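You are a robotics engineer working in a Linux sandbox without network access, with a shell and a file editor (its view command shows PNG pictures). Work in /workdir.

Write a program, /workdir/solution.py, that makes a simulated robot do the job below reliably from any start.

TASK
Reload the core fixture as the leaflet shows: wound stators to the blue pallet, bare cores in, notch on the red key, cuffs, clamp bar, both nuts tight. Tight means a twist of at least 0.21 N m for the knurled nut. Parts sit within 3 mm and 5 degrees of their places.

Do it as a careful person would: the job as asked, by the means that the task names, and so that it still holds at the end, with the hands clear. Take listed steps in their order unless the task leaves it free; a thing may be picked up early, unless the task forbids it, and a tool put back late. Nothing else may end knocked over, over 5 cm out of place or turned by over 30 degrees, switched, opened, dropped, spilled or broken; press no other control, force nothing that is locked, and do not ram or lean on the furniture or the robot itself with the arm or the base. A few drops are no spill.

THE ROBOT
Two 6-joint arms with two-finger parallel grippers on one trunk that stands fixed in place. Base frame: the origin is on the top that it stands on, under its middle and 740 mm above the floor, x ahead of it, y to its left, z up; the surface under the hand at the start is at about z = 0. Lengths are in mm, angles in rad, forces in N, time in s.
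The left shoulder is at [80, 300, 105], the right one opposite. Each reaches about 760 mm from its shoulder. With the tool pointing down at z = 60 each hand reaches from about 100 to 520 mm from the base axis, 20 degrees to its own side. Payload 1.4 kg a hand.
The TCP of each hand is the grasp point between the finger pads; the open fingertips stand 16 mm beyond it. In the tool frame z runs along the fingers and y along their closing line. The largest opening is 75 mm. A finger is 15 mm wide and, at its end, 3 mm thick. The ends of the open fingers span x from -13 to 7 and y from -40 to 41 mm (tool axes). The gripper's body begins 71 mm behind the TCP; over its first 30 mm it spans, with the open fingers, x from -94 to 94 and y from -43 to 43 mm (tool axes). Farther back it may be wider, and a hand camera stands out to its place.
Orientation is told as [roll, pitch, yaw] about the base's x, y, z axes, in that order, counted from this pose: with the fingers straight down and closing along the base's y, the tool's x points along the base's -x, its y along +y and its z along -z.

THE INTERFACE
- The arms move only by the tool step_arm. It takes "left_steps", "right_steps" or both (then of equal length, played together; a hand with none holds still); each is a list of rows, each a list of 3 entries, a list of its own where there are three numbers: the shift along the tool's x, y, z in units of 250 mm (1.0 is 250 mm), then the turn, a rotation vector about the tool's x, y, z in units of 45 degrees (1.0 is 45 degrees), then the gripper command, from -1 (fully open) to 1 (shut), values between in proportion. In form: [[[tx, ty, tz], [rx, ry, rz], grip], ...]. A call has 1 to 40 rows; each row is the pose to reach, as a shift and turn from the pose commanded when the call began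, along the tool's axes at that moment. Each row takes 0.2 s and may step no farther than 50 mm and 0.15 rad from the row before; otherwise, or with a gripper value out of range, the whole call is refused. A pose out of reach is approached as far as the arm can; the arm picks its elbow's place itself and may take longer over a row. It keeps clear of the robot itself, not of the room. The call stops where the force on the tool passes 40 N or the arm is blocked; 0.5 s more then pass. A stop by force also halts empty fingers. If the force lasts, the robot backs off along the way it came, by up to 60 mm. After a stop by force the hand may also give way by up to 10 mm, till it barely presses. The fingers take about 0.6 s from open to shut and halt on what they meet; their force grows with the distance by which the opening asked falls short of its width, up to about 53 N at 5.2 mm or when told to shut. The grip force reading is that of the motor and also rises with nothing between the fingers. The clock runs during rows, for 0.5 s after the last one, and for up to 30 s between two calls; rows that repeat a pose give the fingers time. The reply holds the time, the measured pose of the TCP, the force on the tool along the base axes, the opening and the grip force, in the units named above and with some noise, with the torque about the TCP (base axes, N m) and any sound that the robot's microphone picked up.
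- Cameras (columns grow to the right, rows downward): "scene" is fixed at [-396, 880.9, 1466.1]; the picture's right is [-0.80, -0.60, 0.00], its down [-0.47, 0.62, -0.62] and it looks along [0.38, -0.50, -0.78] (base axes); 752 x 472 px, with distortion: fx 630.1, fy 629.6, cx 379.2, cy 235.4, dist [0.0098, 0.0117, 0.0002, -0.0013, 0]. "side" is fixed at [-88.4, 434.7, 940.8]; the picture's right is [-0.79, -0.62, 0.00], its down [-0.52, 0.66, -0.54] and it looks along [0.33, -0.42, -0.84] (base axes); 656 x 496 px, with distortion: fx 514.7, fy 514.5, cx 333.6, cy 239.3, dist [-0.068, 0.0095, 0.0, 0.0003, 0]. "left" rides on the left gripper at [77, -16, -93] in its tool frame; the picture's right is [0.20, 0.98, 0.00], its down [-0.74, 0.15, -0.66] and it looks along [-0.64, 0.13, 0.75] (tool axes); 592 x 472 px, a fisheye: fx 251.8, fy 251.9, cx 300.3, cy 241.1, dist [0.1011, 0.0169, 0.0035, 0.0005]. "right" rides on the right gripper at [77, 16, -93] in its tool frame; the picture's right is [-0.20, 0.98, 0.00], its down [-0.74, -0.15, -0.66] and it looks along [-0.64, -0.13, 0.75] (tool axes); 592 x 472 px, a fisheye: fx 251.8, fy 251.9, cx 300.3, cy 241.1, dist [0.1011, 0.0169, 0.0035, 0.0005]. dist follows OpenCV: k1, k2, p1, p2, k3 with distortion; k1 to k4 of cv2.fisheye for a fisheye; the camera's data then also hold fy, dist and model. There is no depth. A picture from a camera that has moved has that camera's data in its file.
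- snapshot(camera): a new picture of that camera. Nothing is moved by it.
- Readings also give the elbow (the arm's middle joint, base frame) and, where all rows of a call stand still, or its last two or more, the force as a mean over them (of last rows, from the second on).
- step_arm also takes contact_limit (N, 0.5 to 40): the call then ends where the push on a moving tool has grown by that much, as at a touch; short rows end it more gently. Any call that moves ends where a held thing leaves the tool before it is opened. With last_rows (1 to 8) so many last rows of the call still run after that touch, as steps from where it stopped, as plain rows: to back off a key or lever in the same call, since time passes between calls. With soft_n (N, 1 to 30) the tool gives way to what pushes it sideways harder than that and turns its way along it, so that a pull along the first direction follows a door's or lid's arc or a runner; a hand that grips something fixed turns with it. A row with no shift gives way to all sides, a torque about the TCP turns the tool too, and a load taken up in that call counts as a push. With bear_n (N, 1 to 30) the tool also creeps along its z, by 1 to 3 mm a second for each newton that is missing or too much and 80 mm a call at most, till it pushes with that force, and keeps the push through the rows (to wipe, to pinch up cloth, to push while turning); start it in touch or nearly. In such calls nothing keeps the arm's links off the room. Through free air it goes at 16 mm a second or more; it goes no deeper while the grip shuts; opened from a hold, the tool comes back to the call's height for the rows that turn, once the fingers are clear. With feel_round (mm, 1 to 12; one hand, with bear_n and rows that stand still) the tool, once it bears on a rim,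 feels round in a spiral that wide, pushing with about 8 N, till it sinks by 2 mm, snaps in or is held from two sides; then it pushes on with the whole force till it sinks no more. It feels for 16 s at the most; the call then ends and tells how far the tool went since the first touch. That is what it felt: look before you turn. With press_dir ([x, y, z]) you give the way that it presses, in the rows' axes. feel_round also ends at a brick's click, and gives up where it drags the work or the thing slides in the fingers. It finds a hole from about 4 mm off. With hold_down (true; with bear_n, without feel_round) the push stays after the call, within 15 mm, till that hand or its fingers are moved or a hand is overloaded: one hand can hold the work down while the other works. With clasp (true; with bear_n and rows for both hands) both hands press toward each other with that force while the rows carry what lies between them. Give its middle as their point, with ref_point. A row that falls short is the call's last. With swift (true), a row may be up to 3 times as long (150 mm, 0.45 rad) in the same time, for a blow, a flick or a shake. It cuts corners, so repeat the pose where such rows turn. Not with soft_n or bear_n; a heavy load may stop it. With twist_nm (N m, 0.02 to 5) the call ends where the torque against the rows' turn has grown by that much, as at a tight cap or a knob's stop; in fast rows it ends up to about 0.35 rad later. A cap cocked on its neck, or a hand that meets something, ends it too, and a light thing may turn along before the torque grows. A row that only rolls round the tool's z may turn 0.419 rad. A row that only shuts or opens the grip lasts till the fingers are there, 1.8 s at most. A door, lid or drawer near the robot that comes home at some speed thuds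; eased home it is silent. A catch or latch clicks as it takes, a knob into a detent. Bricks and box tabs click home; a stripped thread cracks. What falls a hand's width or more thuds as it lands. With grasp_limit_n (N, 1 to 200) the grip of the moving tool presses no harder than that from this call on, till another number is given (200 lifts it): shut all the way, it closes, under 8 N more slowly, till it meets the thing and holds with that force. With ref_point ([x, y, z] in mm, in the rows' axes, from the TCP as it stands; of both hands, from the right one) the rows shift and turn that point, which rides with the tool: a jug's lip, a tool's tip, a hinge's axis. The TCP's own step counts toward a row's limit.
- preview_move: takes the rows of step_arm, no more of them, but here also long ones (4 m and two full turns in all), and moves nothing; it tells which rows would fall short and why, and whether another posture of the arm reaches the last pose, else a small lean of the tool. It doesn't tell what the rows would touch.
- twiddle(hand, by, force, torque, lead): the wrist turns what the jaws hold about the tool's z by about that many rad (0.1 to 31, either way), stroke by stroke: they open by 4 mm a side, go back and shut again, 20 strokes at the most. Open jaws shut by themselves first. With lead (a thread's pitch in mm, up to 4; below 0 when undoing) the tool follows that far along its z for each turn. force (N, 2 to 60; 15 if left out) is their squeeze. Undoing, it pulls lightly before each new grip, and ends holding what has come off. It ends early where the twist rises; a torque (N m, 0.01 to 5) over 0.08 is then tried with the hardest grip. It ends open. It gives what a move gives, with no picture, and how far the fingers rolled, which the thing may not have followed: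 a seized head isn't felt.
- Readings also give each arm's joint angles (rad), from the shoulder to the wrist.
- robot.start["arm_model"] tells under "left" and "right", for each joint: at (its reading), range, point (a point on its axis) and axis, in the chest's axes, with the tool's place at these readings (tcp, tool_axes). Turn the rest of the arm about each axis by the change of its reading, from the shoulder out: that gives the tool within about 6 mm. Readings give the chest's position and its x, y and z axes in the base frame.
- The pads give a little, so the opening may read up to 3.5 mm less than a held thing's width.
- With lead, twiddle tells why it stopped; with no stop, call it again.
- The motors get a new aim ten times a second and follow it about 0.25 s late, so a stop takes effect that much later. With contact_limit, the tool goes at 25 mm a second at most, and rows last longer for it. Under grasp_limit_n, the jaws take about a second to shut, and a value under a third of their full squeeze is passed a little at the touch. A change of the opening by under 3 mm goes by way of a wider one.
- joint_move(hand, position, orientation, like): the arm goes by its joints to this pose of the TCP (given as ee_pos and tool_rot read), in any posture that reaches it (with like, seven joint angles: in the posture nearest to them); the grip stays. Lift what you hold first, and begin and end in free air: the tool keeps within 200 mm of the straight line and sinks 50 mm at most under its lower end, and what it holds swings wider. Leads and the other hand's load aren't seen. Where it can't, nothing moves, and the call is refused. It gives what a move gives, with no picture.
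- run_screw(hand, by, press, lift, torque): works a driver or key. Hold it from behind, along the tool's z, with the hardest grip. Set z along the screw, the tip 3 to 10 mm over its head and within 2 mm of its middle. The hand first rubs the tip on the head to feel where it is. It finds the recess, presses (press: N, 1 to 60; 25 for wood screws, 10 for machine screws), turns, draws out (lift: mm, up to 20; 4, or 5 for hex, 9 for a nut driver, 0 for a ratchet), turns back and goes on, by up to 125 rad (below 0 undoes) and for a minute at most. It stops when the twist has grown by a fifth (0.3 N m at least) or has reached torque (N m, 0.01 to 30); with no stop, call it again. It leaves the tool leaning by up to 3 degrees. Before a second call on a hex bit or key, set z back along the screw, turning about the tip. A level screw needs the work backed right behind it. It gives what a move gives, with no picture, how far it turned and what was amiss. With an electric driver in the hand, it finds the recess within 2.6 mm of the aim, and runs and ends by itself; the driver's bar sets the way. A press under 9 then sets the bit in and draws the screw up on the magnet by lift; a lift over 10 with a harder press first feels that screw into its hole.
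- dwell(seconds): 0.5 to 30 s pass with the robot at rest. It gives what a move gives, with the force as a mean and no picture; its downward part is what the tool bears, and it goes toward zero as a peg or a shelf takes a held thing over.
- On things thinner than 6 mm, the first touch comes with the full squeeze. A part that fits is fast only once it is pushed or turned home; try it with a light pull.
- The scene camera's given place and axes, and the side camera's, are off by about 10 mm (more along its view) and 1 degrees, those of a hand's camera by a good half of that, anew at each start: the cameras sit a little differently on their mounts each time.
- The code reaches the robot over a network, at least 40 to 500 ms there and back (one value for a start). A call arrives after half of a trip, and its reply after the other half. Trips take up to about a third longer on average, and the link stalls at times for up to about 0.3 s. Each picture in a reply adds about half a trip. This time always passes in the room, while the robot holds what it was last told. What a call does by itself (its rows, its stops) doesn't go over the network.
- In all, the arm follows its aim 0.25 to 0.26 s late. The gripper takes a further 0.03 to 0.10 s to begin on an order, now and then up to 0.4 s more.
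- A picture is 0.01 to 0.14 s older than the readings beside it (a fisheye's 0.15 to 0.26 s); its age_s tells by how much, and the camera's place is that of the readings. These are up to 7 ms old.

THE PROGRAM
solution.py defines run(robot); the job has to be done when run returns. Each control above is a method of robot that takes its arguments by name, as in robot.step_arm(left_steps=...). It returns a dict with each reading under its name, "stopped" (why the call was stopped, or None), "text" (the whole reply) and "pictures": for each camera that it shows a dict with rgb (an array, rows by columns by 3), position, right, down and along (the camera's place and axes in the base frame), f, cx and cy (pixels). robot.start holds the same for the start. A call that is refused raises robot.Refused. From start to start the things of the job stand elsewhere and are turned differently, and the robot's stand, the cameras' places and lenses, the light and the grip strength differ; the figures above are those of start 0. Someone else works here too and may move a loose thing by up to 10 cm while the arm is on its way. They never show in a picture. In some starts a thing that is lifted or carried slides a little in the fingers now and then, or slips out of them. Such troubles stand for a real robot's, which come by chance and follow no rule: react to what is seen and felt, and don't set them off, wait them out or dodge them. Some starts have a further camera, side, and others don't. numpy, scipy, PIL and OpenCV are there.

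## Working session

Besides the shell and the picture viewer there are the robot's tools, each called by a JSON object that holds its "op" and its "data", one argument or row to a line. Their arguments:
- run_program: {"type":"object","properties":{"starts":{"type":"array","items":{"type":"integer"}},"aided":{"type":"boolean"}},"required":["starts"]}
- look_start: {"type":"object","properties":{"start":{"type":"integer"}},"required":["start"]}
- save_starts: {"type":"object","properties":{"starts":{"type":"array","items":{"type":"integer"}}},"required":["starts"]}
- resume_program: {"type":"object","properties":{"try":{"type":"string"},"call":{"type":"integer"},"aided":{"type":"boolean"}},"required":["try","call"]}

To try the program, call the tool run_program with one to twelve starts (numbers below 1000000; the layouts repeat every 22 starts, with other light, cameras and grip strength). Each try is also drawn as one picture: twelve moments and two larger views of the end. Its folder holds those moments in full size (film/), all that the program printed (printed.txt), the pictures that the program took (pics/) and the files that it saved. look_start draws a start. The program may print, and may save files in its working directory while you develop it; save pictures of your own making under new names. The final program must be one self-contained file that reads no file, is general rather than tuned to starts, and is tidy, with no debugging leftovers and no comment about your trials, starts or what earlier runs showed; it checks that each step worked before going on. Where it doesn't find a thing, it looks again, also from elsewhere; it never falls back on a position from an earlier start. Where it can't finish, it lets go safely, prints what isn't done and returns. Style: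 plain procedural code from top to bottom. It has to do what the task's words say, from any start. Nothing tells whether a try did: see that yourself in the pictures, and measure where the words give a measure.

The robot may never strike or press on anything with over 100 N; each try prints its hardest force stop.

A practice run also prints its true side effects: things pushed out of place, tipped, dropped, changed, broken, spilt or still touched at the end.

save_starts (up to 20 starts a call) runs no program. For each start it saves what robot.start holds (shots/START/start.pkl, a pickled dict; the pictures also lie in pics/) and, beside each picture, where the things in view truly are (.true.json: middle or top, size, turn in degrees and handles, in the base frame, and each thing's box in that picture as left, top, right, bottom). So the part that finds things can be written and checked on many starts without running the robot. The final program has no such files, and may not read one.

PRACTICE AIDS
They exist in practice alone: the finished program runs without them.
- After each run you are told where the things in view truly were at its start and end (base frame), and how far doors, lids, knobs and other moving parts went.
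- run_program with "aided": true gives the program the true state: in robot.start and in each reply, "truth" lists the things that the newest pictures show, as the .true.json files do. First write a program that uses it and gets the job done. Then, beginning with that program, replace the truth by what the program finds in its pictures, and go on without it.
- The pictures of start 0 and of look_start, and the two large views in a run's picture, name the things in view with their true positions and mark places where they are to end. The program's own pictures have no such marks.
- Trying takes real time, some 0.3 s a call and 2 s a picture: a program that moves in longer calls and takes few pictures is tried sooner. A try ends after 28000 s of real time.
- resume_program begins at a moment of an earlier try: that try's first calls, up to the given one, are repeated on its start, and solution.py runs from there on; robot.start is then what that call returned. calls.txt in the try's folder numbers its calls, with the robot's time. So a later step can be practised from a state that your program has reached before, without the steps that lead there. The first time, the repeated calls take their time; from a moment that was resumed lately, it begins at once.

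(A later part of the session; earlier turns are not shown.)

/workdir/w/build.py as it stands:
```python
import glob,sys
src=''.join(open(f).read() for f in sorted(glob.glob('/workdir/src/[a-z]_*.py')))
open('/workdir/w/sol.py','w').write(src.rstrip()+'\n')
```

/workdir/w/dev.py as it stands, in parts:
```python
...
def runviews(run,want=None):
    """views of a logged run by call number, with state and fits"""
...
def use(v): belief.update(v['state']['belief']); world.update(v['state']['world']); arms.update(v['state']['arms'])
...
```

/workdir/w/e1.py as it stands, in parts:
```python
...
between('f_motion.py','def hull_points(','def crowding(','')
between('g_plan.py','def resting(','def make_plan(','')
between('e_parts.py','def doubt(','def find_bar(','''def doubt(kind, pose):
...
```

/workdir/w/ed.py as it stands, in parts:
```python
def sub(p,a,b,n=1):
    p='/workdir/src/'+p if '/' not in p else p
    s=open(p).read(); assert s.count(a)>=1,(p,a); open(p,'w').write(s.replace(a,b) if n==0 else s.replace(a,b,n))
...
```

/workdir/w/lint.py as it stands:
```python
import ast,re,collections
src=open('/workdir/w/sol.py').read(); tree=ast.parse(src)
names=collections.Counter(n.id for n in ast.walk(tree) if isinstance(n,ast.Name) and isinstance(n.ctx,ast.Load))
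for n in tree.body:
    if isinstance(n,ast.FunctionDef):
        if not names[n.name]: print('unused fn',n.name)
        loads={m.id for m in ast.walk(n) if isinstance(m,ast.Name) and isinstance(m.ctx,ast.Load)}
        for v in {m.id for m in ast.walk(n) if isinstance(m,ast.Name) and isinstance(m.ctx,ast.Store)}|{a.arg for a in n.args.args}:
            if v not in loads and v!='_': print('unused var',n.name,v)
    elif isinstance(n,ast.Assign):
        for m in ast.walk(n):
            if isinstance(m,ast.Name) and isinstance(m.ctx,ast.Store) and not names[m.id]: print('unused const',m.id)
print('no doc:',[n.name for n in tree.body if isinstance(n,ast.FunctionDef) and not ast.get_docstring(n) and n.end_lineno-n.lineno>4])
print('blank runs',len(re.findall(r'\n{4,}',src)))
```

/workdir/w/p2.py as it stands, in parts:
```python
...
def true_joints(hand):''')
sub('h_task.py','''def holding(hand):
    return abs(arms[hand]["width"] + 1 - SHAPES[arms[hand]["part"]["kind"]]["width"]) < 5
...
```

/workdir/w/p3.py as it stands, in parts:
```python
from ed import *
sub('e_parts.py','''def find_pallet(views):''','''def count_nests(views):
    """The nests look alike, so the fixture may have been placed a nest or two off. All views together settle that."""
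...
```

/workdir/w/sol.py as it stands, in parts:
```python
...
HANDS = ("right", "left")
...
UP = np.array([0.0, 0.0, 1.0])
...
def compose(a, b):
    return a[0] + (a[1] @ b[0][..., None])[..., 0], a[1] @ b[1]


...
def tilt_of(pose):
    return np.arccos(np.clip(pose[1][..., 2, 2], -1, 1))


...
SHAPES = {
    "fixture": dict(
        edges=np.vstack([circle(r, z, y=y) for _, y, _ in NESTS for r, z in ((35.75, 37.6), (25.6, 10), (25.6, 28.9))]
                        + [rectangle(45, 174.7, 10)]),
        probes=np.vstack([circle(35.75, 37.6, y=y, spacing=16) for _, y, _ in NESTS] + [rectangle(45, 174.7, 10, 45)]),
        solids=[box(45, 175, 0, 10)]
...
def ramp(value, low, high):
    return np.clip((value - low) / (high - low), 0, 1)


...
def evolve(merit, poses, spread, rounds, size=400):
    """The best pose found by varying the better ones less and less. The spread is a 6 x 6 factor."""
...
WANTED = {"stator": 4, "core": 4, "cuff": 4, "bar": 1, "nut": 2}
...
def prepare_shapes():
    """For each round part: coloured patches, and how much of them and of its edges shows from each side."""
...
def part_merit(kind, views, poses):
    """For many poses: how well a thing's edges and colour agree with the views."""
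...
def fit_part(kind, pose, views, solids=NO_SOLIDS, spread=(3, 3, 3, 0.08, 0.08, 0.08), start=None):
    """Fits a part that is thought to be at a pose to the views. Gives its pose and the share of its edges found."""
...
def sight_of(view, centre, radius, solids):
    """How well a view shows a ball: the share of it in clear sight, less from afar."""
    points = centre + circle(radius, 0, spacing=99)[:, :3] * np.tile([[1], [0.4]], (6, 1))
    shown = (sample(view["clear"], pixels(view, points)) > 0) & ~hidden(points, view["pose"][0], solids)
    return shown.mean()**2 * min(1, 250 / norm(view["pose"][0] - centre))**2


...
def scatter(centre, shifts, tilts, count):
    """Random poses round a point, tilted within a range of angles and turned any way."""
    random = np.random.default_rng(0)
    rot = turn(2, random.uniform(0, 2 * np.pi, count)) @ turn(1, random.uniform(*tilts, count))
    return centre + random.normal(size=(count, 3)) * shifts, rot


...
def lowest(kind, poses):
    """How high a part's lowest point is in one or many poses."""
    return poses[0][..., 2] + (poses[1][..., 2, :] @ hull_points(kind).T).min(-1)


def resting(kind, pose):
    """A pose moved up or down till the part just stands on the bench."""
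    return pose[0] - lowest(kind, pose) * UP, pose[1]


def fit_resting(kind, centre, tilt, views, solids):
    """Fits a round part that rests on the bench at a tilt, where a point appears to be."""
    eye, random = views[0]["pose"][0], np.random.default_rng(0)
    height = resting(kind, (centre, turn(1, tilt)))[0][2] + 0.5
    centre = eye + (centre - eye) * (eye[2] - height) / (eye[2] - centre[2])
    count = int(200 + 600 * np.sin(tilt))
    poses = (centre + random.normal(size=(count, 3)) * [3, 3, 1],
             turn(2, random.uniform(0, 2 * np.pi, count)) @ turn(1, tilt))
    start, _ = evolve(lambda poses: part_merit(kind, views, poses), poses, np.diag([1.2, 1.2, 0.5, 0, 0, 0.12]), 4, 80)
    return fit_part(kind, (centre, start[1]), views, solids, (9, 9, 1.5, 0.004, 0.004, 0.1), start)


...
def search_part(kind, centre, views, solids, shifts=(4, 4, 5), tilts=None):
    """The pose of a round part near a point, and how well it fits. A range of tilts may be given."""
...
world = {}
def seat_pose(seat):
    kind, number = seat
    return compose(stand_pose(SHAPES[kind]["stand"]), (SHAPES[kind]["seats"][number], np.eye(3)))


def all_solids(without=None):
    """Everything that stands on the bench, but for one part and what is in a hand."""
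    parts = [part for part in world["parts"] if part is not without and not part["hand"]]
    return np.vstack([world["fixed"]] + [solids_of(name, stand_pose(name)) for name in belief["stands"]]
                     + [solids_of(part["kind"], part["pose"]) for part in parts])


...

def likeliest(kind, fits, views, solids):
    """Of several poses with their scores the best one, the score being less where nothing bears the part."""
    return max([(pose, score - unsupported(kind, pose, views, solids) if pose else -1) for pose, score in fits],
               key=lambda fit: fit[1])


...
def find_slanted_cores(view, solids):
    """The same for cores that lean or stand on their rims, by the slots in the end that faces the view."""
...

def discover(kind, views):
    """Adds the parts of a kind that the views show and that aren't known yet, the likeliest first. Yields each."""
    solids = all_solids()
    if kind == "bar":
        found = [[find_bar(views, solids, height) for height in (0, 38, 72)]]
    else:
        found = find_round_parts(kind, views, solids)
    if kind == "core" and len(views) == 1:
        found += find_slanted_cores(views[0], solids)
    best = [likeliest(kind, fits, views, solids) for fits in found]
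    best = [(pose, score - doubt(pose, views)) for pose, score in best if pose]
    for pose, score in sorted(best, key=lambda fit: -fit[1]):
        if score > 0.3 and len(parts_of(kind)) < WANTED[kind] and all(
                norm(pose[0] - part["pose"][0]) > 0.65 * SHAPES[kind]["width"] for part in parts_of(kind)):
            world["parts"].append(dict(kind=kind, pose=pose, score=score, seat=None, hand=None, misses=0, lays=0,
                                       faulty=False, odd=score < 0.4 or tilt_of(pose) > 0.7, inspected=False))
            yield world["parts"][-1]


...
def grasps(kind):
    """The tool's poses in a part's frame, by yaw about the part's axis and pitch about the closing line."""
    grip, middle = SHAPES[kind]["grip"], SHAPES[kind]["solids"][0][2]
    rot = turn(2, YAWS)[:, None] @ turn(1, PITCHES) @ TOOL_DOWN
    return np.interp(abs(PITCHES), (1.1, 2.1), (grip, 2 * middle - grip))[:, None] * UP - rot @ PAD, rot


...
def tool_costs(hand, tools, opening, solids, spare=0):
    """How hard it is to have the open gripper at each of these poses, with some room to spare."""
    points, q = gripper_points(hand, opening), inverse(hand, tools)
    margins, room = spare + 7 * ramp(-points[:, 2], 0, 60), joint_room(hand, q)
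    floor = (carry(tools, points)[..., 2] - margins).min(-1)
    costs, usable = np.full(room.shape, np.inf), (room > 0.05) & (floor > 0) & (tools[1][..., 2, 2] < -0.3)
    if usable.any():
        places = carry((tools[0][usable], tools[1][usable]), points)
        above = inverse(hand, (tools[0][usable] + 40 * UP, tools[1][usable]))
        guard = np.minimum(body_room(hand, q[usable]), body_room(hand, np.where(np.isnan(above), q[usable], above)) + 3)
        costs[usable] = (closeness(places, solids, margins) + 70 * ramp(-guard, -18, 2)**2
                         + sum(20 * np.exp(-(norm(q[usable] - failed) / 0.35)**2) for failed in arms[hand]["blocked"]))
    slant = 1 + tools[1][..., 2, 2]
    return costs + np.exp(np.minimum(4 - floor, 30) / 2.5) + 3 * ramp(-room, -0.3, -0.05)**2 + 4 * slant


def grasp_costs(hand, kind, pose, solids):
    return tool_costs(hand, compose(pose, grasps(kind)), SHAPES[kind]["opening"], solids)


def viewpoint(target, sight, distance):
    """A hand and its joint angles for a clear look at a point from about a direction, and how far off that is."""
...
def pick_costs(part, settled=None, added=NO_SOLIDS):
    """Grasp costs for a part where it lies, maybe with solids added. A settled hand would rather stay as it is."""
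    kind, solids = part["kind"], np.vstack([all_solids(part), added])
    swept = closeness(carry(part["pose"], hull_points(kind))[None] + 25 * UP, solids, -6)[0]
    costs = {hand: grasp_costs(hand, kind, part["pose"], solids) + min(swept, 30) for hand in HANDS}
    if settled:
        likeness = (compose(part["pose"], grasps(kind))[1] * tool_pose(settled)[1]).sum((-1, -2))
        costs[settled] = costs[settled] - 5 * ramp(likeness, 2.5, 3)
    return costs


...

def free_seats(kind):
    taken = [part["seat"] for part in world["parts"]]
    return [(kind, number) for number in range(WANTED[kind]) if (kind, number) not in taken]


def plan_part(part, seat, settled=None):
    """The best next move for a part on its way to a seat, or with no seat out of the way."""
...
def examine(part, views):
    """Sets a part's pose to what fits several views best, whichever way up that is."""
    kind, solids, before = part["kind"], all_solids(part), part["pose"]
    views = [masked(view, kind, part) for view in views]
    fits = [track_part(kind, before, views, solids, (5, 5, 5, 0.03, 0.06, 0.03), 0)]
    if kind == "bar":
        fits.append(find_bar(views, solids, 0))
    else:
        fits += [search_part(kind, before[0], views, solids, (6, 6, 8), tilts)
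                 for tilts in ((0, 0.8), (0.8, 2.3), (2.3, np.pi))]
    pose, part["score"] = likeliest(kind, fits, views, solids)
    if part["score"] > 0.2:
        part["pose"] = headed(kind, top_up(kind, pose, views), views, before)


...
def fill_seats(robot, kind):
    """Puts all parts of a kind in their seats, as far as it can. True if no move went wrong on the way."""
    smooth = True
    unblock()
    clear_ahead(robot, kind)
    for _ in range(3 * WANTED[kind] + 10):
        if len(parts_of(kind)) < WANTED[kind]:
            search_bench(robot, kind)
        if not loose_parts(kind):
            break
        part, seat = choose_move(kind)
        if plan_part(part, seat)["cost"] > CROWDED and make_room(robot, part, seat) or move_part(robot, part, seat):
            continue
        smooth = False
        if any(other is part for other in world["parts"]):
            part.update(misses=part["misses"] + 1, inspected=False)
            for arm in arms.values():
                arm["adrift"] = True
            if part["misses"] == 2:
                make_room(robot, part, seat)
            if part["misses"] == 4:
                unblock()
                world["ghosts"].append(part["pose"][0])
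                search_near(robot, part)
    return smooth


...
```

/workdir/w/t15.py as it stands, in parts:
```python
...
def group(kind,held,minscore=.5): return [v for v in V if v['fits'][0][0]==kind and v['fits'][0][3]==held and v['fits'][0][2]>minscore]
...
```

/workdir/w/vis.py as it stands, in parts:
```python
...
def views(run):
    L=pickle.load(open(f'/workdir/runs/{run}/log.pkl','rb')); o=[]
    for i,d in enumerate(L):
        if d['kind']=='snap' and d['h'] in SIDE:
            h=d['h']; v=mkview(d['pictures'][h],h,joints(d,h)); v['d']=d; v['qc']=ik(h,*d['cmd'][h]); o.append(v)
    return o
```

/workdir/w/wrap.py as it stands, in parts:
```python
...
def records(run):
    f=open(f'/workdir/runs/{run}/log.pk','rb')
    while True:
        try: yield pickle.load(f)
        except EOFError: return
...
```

View /workdir/w/a.png

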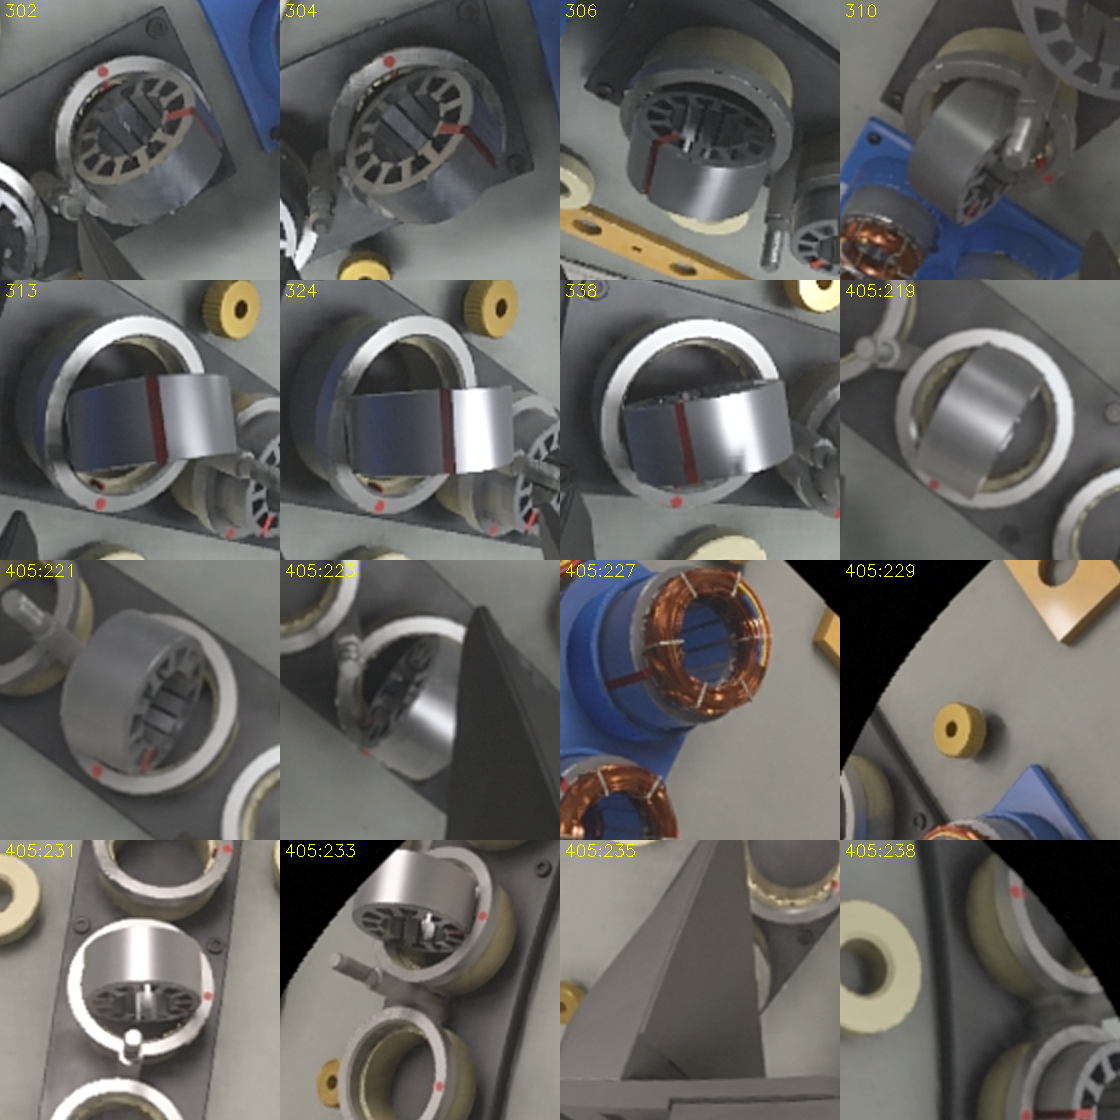

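```bash
cd /workdir/w; cat > p4.py <<'E'
from ed import *
sub('g_plan.py','''    slant = 1 + tools[1][..., 2, 2]
''','''    slant = 1 + tools[1][..., 2, 2] + 8 * ramp(abs(tools[1][..., 2, 1]), 0.4, 0.7) * (spare == 0)
''') if 0 else None
sub('g_plan.py','''def grasp_costs(hand, kind, pose, solids):
    return tool_costs(hand, compose(pose, grasps(kind)), SHAPES[kind]["opening"], solids)
''','''def grasp_costs(hand, kind, pose, solids):
    """The costs of all grasps on a part. A steep closing line counts extra: it puts one finger under the part."""
    tools = compose((pose[0] - min(0, lowest(kind, pose)) * UP, pose[1]), grasps(kind))
    return tool_costs(hand, tools, SHAPES[kind]["opening"], solids) + 30 * ramp(abs(tools[1][..., 2, 1]), 0.35, 0.65)
''')
sub('e_parts.py','''def discover(kind, views):''','''def find_wedged_cores(view, solids):
    """The same for cores that stand on their rims in the free nests."""
    return [[search_part("core", seat_pose(seat)[0] + 4 * UP, [view], solids, (1, 1, 1), (1.1, np.pi / 2))]
            for seat in free_seats("core")]


def discover(kind, views):''')
sub('e_parts.py','''find_slanted_cores(views[0], solids)
''','''find_slanted_cores(views[0], solids) + find_wedged_cores(views[0], solids)
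''')
t='''def free_seats(kind):
    taken = [part["seat"] for part in world["parts"]]
    return [(kind, number) for number in range(WANTED[kind]) if (kind, number) not in taken]


'''
sub('g_plan.py',t,'')
sub('e_parts.py','def likeliest(',t+'def likeliest(')
sub('h_task.py','range(3 * WANTED[kind] + 10)','range(2 * WANTED[kind] + 24)')
E
python p4.py; python build.py; grep -n "spot_costs" -A6 ../src/g_plan.py | sed -n 1,8p
cat > t92.py <<'E'
import os; os.environ['OPENBLAS_NUM_THREADS']='1'
import sys,re,copy,time
from dev import *
import sol as S, wrap
np.set_printoptions(precision=0,suppress=True)
S.prepare_shapes()
for spec in sys.argv[1:]:
    run,lo,hi=spec.split(':'); want=set()
    for l in open('/workdir/runs/%s/trace.txt'%run):
        m=re.match(r'\[(\d+)\]\s+discover core \.\.\.',l)
        if m and int(lo)<=int(m.group(1))<=int(hi): want.add(int(m.group(1)))
    for r in wrap.records(run):
        if r[0]=='map': S.world['room']=r[3]['world']['room']; break
    for v in runviews(run,want).values():
        use(v); solids=S.all_solids(); t=time.time(); out=[]
        for seat,fits in zip(S.free_seats('core'),S.find_wedged_cores(v,solids)):
            pose,score=S.likeliest('core',fits,[v],solids)
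            if pose and score>0.1: out.append('nest%d %s t%.0f s%.2f'%(seat[1],pose[0]-S.seat_pose(seat)[0],np.degrees(S.tilt_of(pose)),score))
        print(run,v['n'],'%.1fs'%(time.time()-t),out)
E
python t92.py 036_start405:216:285 > o1.txt 2>&1 & python t92.py 035_start390:120:302 035_start390:394:460 > o2.txt 2>&1; wait; cat o1.txt o2.txt | cut -c1-170
```

```text
128:def spot_costs(kind, spot, side, solids, onward):
129-    """For a part standing on a spot, or lying on one or the other side: the costs of grasps there and of going on."""
130-    shape = SHAPES[kind]
131-    pose = spot + (shape["width"] / 2 - shape["grip"] if side else shape["rest"]) * UP, np.eye(3)
132-    there = {hand: turned(grasp_costs(hand, kind, pose, solids)) for hand in HANDS}
133-    if side:
134-        either = np.min([(costs, np.roll(costs[..., ::-1], 18, 0)) for costs in there.values()], (0, 1))
--
036_start405 219 0.1s []
036_start405 221 0.1s []
036_start405 223 0.1s []
036_start405 227 0.0s []
036_start405 229 0.0s []
036_start405 231 0.1s []
036_start405 233 0.1s []
036_start405 235 0.0s []
036_start405 238 0.0s []
036_start405 240 0.0s []
036_start405 242 0.0s []
036_start405 244 0.1s []
036_start405 246 0.1s []
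036_start405 248 0.1s ['nest1 [ 1. -3.  3.] t83 s0.16']
036_start405 250 0.1s []
036_start405 252 0.1s []
036_start405 254 0.2s []
036_start405 257 0.0s []
036_start405 259 0.0s []
036_start405 261 0.0s []
036_start405 263 0.1s []
036_start405 265 0.2s ['nest1 [-0. -7.  7.] t90 s0.53']
036_start405 267 0.1s []
036_start405 269 0.1s []
036_start405 271 0.1s []
036_start405 274 0.0s []
036_start405 276 0.0s []
036_start405 278 0.0s []
036_start405 280 0.0s []
036_start405 283 0.0s []
036_start405 285 0.0s []
035_start390 181 0.0s []
035_start390 201 0.1s []
035_start390 222 0.1s []
035_start390 257 0.0s []
035_start390 300 0.0s []
035_start390 302 0.1s ['nest0 [1. 2. 8.] t65 s0.55']
035_start390 397 0.1s []
035_start390 399 0.0s []
035_start390 401 0.0s []
035_start390 403 0.0s []
035_start390 405 0.0s []
035_start390 407 0.1s []
035_start390 409 0.0s []
035_start390 411 0.0s []
035_start390 415 0.0s []
035_start390 417 0.0s []
035_start390 419 0.0s []
035_start390 421 0.0s []
035_start390 423 0.0s []
035_start390 425 0.0s []
035_start390 427 0.1s []
035_start390 429 0.0s []
035_start390 431 0.0s []
035_start390 434 0.0s []
035_start390 436 0.0s []
035_start390 438 0.0s []
035_start390 440 0.0s []
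035_start390 442 0.0s []
035_start390 444 0.0s []
035_start390 446 0.0s []
035_start390 448 0.0s []
035_start390 451 0.0s []
035_start390 453 0.0s []
```

```bash
cd /workdir/w; cat > p5.py <<'E'
from ed import *
sub('g_plan.py','''    tools = compose((pose[0] - min(0, lowest(kind, pose)) * UP, pose[1]), grasps(kind))
''','''    tools = compose(pose, grasps(kind))
''')
sub('g_plan.py','''    costs = {hand: grasp_costs(hand, kind, part["pose"], solids) + min(swept, 30) for hand in HANDS}''','''    costs = {hand: grasp_costs(hand, kind, unsunk(kind, part["pose"]), solids) + min(swept, 30) for hand in HANDS}''')
sub('e_parts.py','''def fit_resting(''','''def unsunk(kind, pose):
    return resting(kind, pose) if lowest(kind, pose) < 0 else pose


def fit_resting(''')
sub('h_task.py','''    kind, solids, before = part["kind"], all_solids(part), part["pose"]
    spread = (4, 4, 2, 0.015, 0.015, 0.04) if kind == "bar" else (5, 5, 2.5, 0.1, 0.1, 0.1)
    before = before[0] - min(0, lowest(kind, before)) * UP, before[1]
''','''    kind, solids, before = part["kind"], all_solids(part), unsunk(part["kind"], part["pose"])
    spread = (4, 4, 2, 0.015, 0.015, 0.04) if kind == "bar" else (5, 5, 2.5, 0.1, 0.1, 0.1)
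''')
E
python p5.py; python build.py
cat > t93.py <<'E'
import os; os.environ['OPENBLAS_NUM_THREADS']='1'
import sys,re,copy,time
from dev import *
import sol as S, wrap
np.set_printoptions(precision=0,suppress=True)
S.prepare_shapes()
def wedged(seat,view,solids):
    centre=S.seat_pose(seat)[0]+4.5*UP
    if S.sight_of(view,centre+20*UP,20,solids)<0.2: return None
    poses=S.scatter(centre,(0.7,0.7,0.7),(1.1,np.pi/2),1000)
    pose,m=S.evolve(lambda poses:S.part_merit('core',[view],poses),poses,np.diag([.3,.3,.3,.1,.1,.1]),5,150)
    pose,e=S.fit_part('core',pose,[view],solids,(1,1,1,.1,.1,.1))
    return pose,m,e
for spec in sys.argv[1:]:
    run,lo,hi,true=spec.split(':'); want=set()
    for l in open('/workdir/runs/%s/trace.txt'%run):
        m=re.match(r'\[(\d+)\]\s+discover core \.\.\.',l)
        if m and int(lo)<=int(m.group(1))<=int(hi): want.add(int(m.group(1)))
    for r in wrap.records(run):
        if r[0]=='map': S.world['room']=r[3]['world']['room']; break
    T=[];F=[]
    for v in runviews(run,want).values():
        use(v); solids=S.all_solids()
        for seat in S.free_seats('core'):
            if r:=wedged(seat,v,solids): (T if seat[1]==int(true) else F).append('%d:t%.0f m%.0f e%.2f'%(v['n'],np.degrees(S.tilt_of(r[0])),r[1],r[2]))
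    print(spec,'\n TRUE',T,'\n FALSE',F)
E
python t93.py 036_start405:216:285:1 > o1.txt 2>&1 & python t93.py 035_start390:120:290:9 035_start390:297:460:0 035_start386:100:400:9 036_start401:100:400:9 > o2.txt 2>&1; wait; cat o1.txt o2.txt | tr -d "'"
```

```text
036_start405:216:285:1 
 TRUE [219:t36 m24 e0.41, 221:t61 m15 e0.28, 223:t59 m11 e0.33, 231:t91 m16 e0.55, 244:t80 m11 e0.46, 248:t82 m11 e0.37, 250:t85 m12 e0.46, 252:t36 m15 e0.32, 254:t70 m12 e0.32, 265:t91 m16 e0.55, 269:t36 m14 e0.54] 
 FALSE [219:t56 m22 e0.41, 221:t81 m11 e0.39, 221:t36 m27 e0.42, 223:t39 m23 e0.46, 231:t28 m29 e0.53, 233:t81 m21 e0.33, 235:t48 m18 e0.50, 244:t103 m6 e0.20, 248:t60 m3 e0.20, 250:t69 m6 e0.30, 250:t113 m14 e0.34, 252:t60 m17 e0.37, 254:t83 m17 e0.28, 261:t54 m2 e0.38, 263:t128 m12 e0.35, 265:t65 m21 e0.34, 265:t69 m5 e0.34, 267:t89 m20 e0.37, 269:t39 m23 e0.46, 271:t102 m11 e0.41]
035_start390:120:290:9 
 TRUE [] 
 FALSE [201:t74 m15 e0.34, 222:t36 m28 e0.46, 222:t47 m25 e0.48, 257:t35 m25 e0.34]
035_start390:297:460:0 
 TRUE [300:t62 m15 e0.49, 302:t64 m16 e0.55, 397:t28 m18 e0.41, 399:t72 m14 e0.45, 407:t37 m17 e0.40, 409:t73 m17 e0.56, 427:t42 m11 e0.28, 429:t73 m17 e0.54, 431:t71 m17 e0.31, 442:t44 m14 e0.30, 444:t85 m16 e0.35] 
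 FALSE []
035_start386:100:400:9 
 TRUE [] 
 FALSE [167:t47 m26 e0.42, 167:t34 m29 e0.49, 169:t58 m23 e0.35, 171:t71 m19 e0.48, 171:t43 m28 e0.46, 171:t30 m28 e0.41, 177:t108 m20 e0.39, 179:t57 m16 e0.30, 179:t61 m20 e0.37, 181:t76 m23 e0.46, 181:t81 m22 e0.43, 183:t69 m11 e0.48, 183:t46 m22 e0.48, 183:t40 m26 e0.49, 185:t101 m13 e0.35, 185:t89 m19 e0.45, 185:t77 m21 e0.43, 185:t75 m22 e0.44, 232:t63 m17 e0.43, 232:t45 m24 e0.54, 312:t68 m5 e0.23]
036_start401:100:400:9 
 TRUE [] 
 FALSE [251:t61 m20 e0.46, 253:t31 m29 e0.52, 255:t65 m19 e0.45, 255:t72 m23 e0.43, 303:t42 m24 e0.53, 305:t77 m22 e0.43, 307:t42 m27 e0.57, 311:t84 m18 e0.44, 317:t125 m15 e0.30]
```

```bash
cd /workdir/w; python build.py; python lint.py | grep -v "const _"; wc sol.py; cmp ../solution.py final_024.py && echo same; ls
```

```text
unused fn run
no doc: []
blank runs 0
  2166  13828 106325 sol.py
same
005_start0.poses
005_start1.poses
005_start12.poses
__pycache__
a.png
audit.py
b.png
ba.py
ba2.py
ba3.py
build.py
c.png
cal0.pkl
cal0.py
cal1.py
cam.py
cam_015_start100.pkl
cam_015_start101.pkl
cam_015_start110.pkl
cam_015_start131.pkl
cam_015_start134.pkl
cmds.pkl
dev.py
devsol.py
dropx.py
dx.sh
e1.py
e10.py
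e11.py
e12.py
e13.py
e14.py
e2.py
e3.py
e4.py
e5.py
e6.py
e7.py
e8.py
e9.py
ed.py
f0.py
f1.py
fake.py
fake2.py
fin.py
final_024.py
fk2.py
geo.py
groups.pkl
guard.npy
guard_fit.pkl
ins.py
k0.py
k1.pkl
k2.pkl
k3.pkl
k_cuff.pkl
k_nut.pkl
kin.py
leadstat.py
lint.py
map0.pkl
map100.pkl
map101.pkl
map110.pkl
map112.pkl
map115.pkl
map117.pkl
map118.pkl
map124.pkl
map125.pkl
map126.pkl
map129.pkl
map131.pkl
map134.pkl
map21.pkl
map223.pkl
map227.pkl
map228.pkl
map_015_start100.pkl
map_015_start101.pkl
map_015_start110.pkl
map_015_start131.pkl
map_015_start134.pkl
maps
mont.py
mot.py
nutx.py
o1.txt
o2.txt
odd.sh
p1.py
p2.py
p3.py
p4.py
p5.py
pal.py
prev.py
r371.py
r386.py
r390.py
r399.py
raw.py
rep.sh
rim.py
rp.py
rrim.py
scene0.png
scene1.png
scene2.png
scene3.png
seat_015_start101.pkl
selfc.pkl
side0.png
side1.png
side2.png
side3.png
sl.sh
slip.py
slipsol.py
slipstat.py
sol.py
src_015
src_016
src_017
src_020
src_021
src_021pre
src_022
src_023
src_023pre
src_024
st_015_start110_229.pkl
surv.py
t1.py
t10.py
t100.py
t101.py
t102.py
t103.py
t104.py
t105.py
t106.py
t11.py
t12.py
t13.py
t14.py
t14b.py
t15.py
t16.py
t17.py
t18.py
t19.py
t2.py
t20.py
t21.py
t22.py
t23.py
t24.py
t25.py
t26.py
t27.py
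t28.py
t29.py
t3.py
t30.py
t31.py
t32.py
t33.py
t34.py
t35.py
t36.py
t37.py
t4.py
t40.py
t41.py
t42.py
t43.py
t44.py
t45.py
t46.py
t47.py
t48.py
t49.py
t5.py
t50.py
t51.py
t52.py
t53.py
t54.py
t55.py
t56.py
t57.py
t58.py
t6.py
t60.py
t61.py
t62.py
t63.py
t64.py
t65.py
t66.py
t67.py
t68.py
t69.py
t7.py
t70.py
t71.py
t72.py
t73.py
t74.py
t75.py
t76.py
t8.py
t80.py
t81.py
t82.py
t83.py
t84.py
t85.py
t86.py
t9.py
t90.py
t91.py
t92.py
t93.py
tr.sh
truth.py
vis.py
wrap.py
```

```bash
cd /workdir/w; timeout 550 python fake.py 131 2>&1 | tail -15; cat rrim.py; cat devsol.py
```

```text
The fixture is reloaded.
3534 rows
import os, sys, shutil
os.environ['OPENBLAS_NUM_THREADS']='1'
sys.path.insert(0,'/workdir/w')
import sol, wrap
def run(robot):
    for name,N in (('032_start377',97),('032_start381',94)):
        for r in wrap.records(name):
            if r[0]=='call' and r[1]==N-1: clock=r[4]['clock']; break
        if abs(clock-robot.start['clock'])<1.5: break
    wrap.restore(sol,name,N)
    sol.world['parts']=[p for p in sol.world['parts'] if p['kind']!='core']
    def work(L): print(name,sol.fill_seats(L,'core'),sol.free_seats('core')); sol.recheck(L); print(sol.free_seats('core'))
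    wrap.guarded(robot,sol,work,N)
import os, sys, shutil
os.environ['OPENBLAS_NUM_THREADS']='1'
sys.path.insert(0,'/workdir/w')
import sol, wrap
def run(robot):
    shutil.copy('/workdir/w/sol.py','sol_used.txt')
    wrap.guarded(robot,sol,sol.run)
```

```bash
cd /workdir/w; cp -r ../src src_037; cp devsol.py ../solution.py
```

```text
(no output)
```

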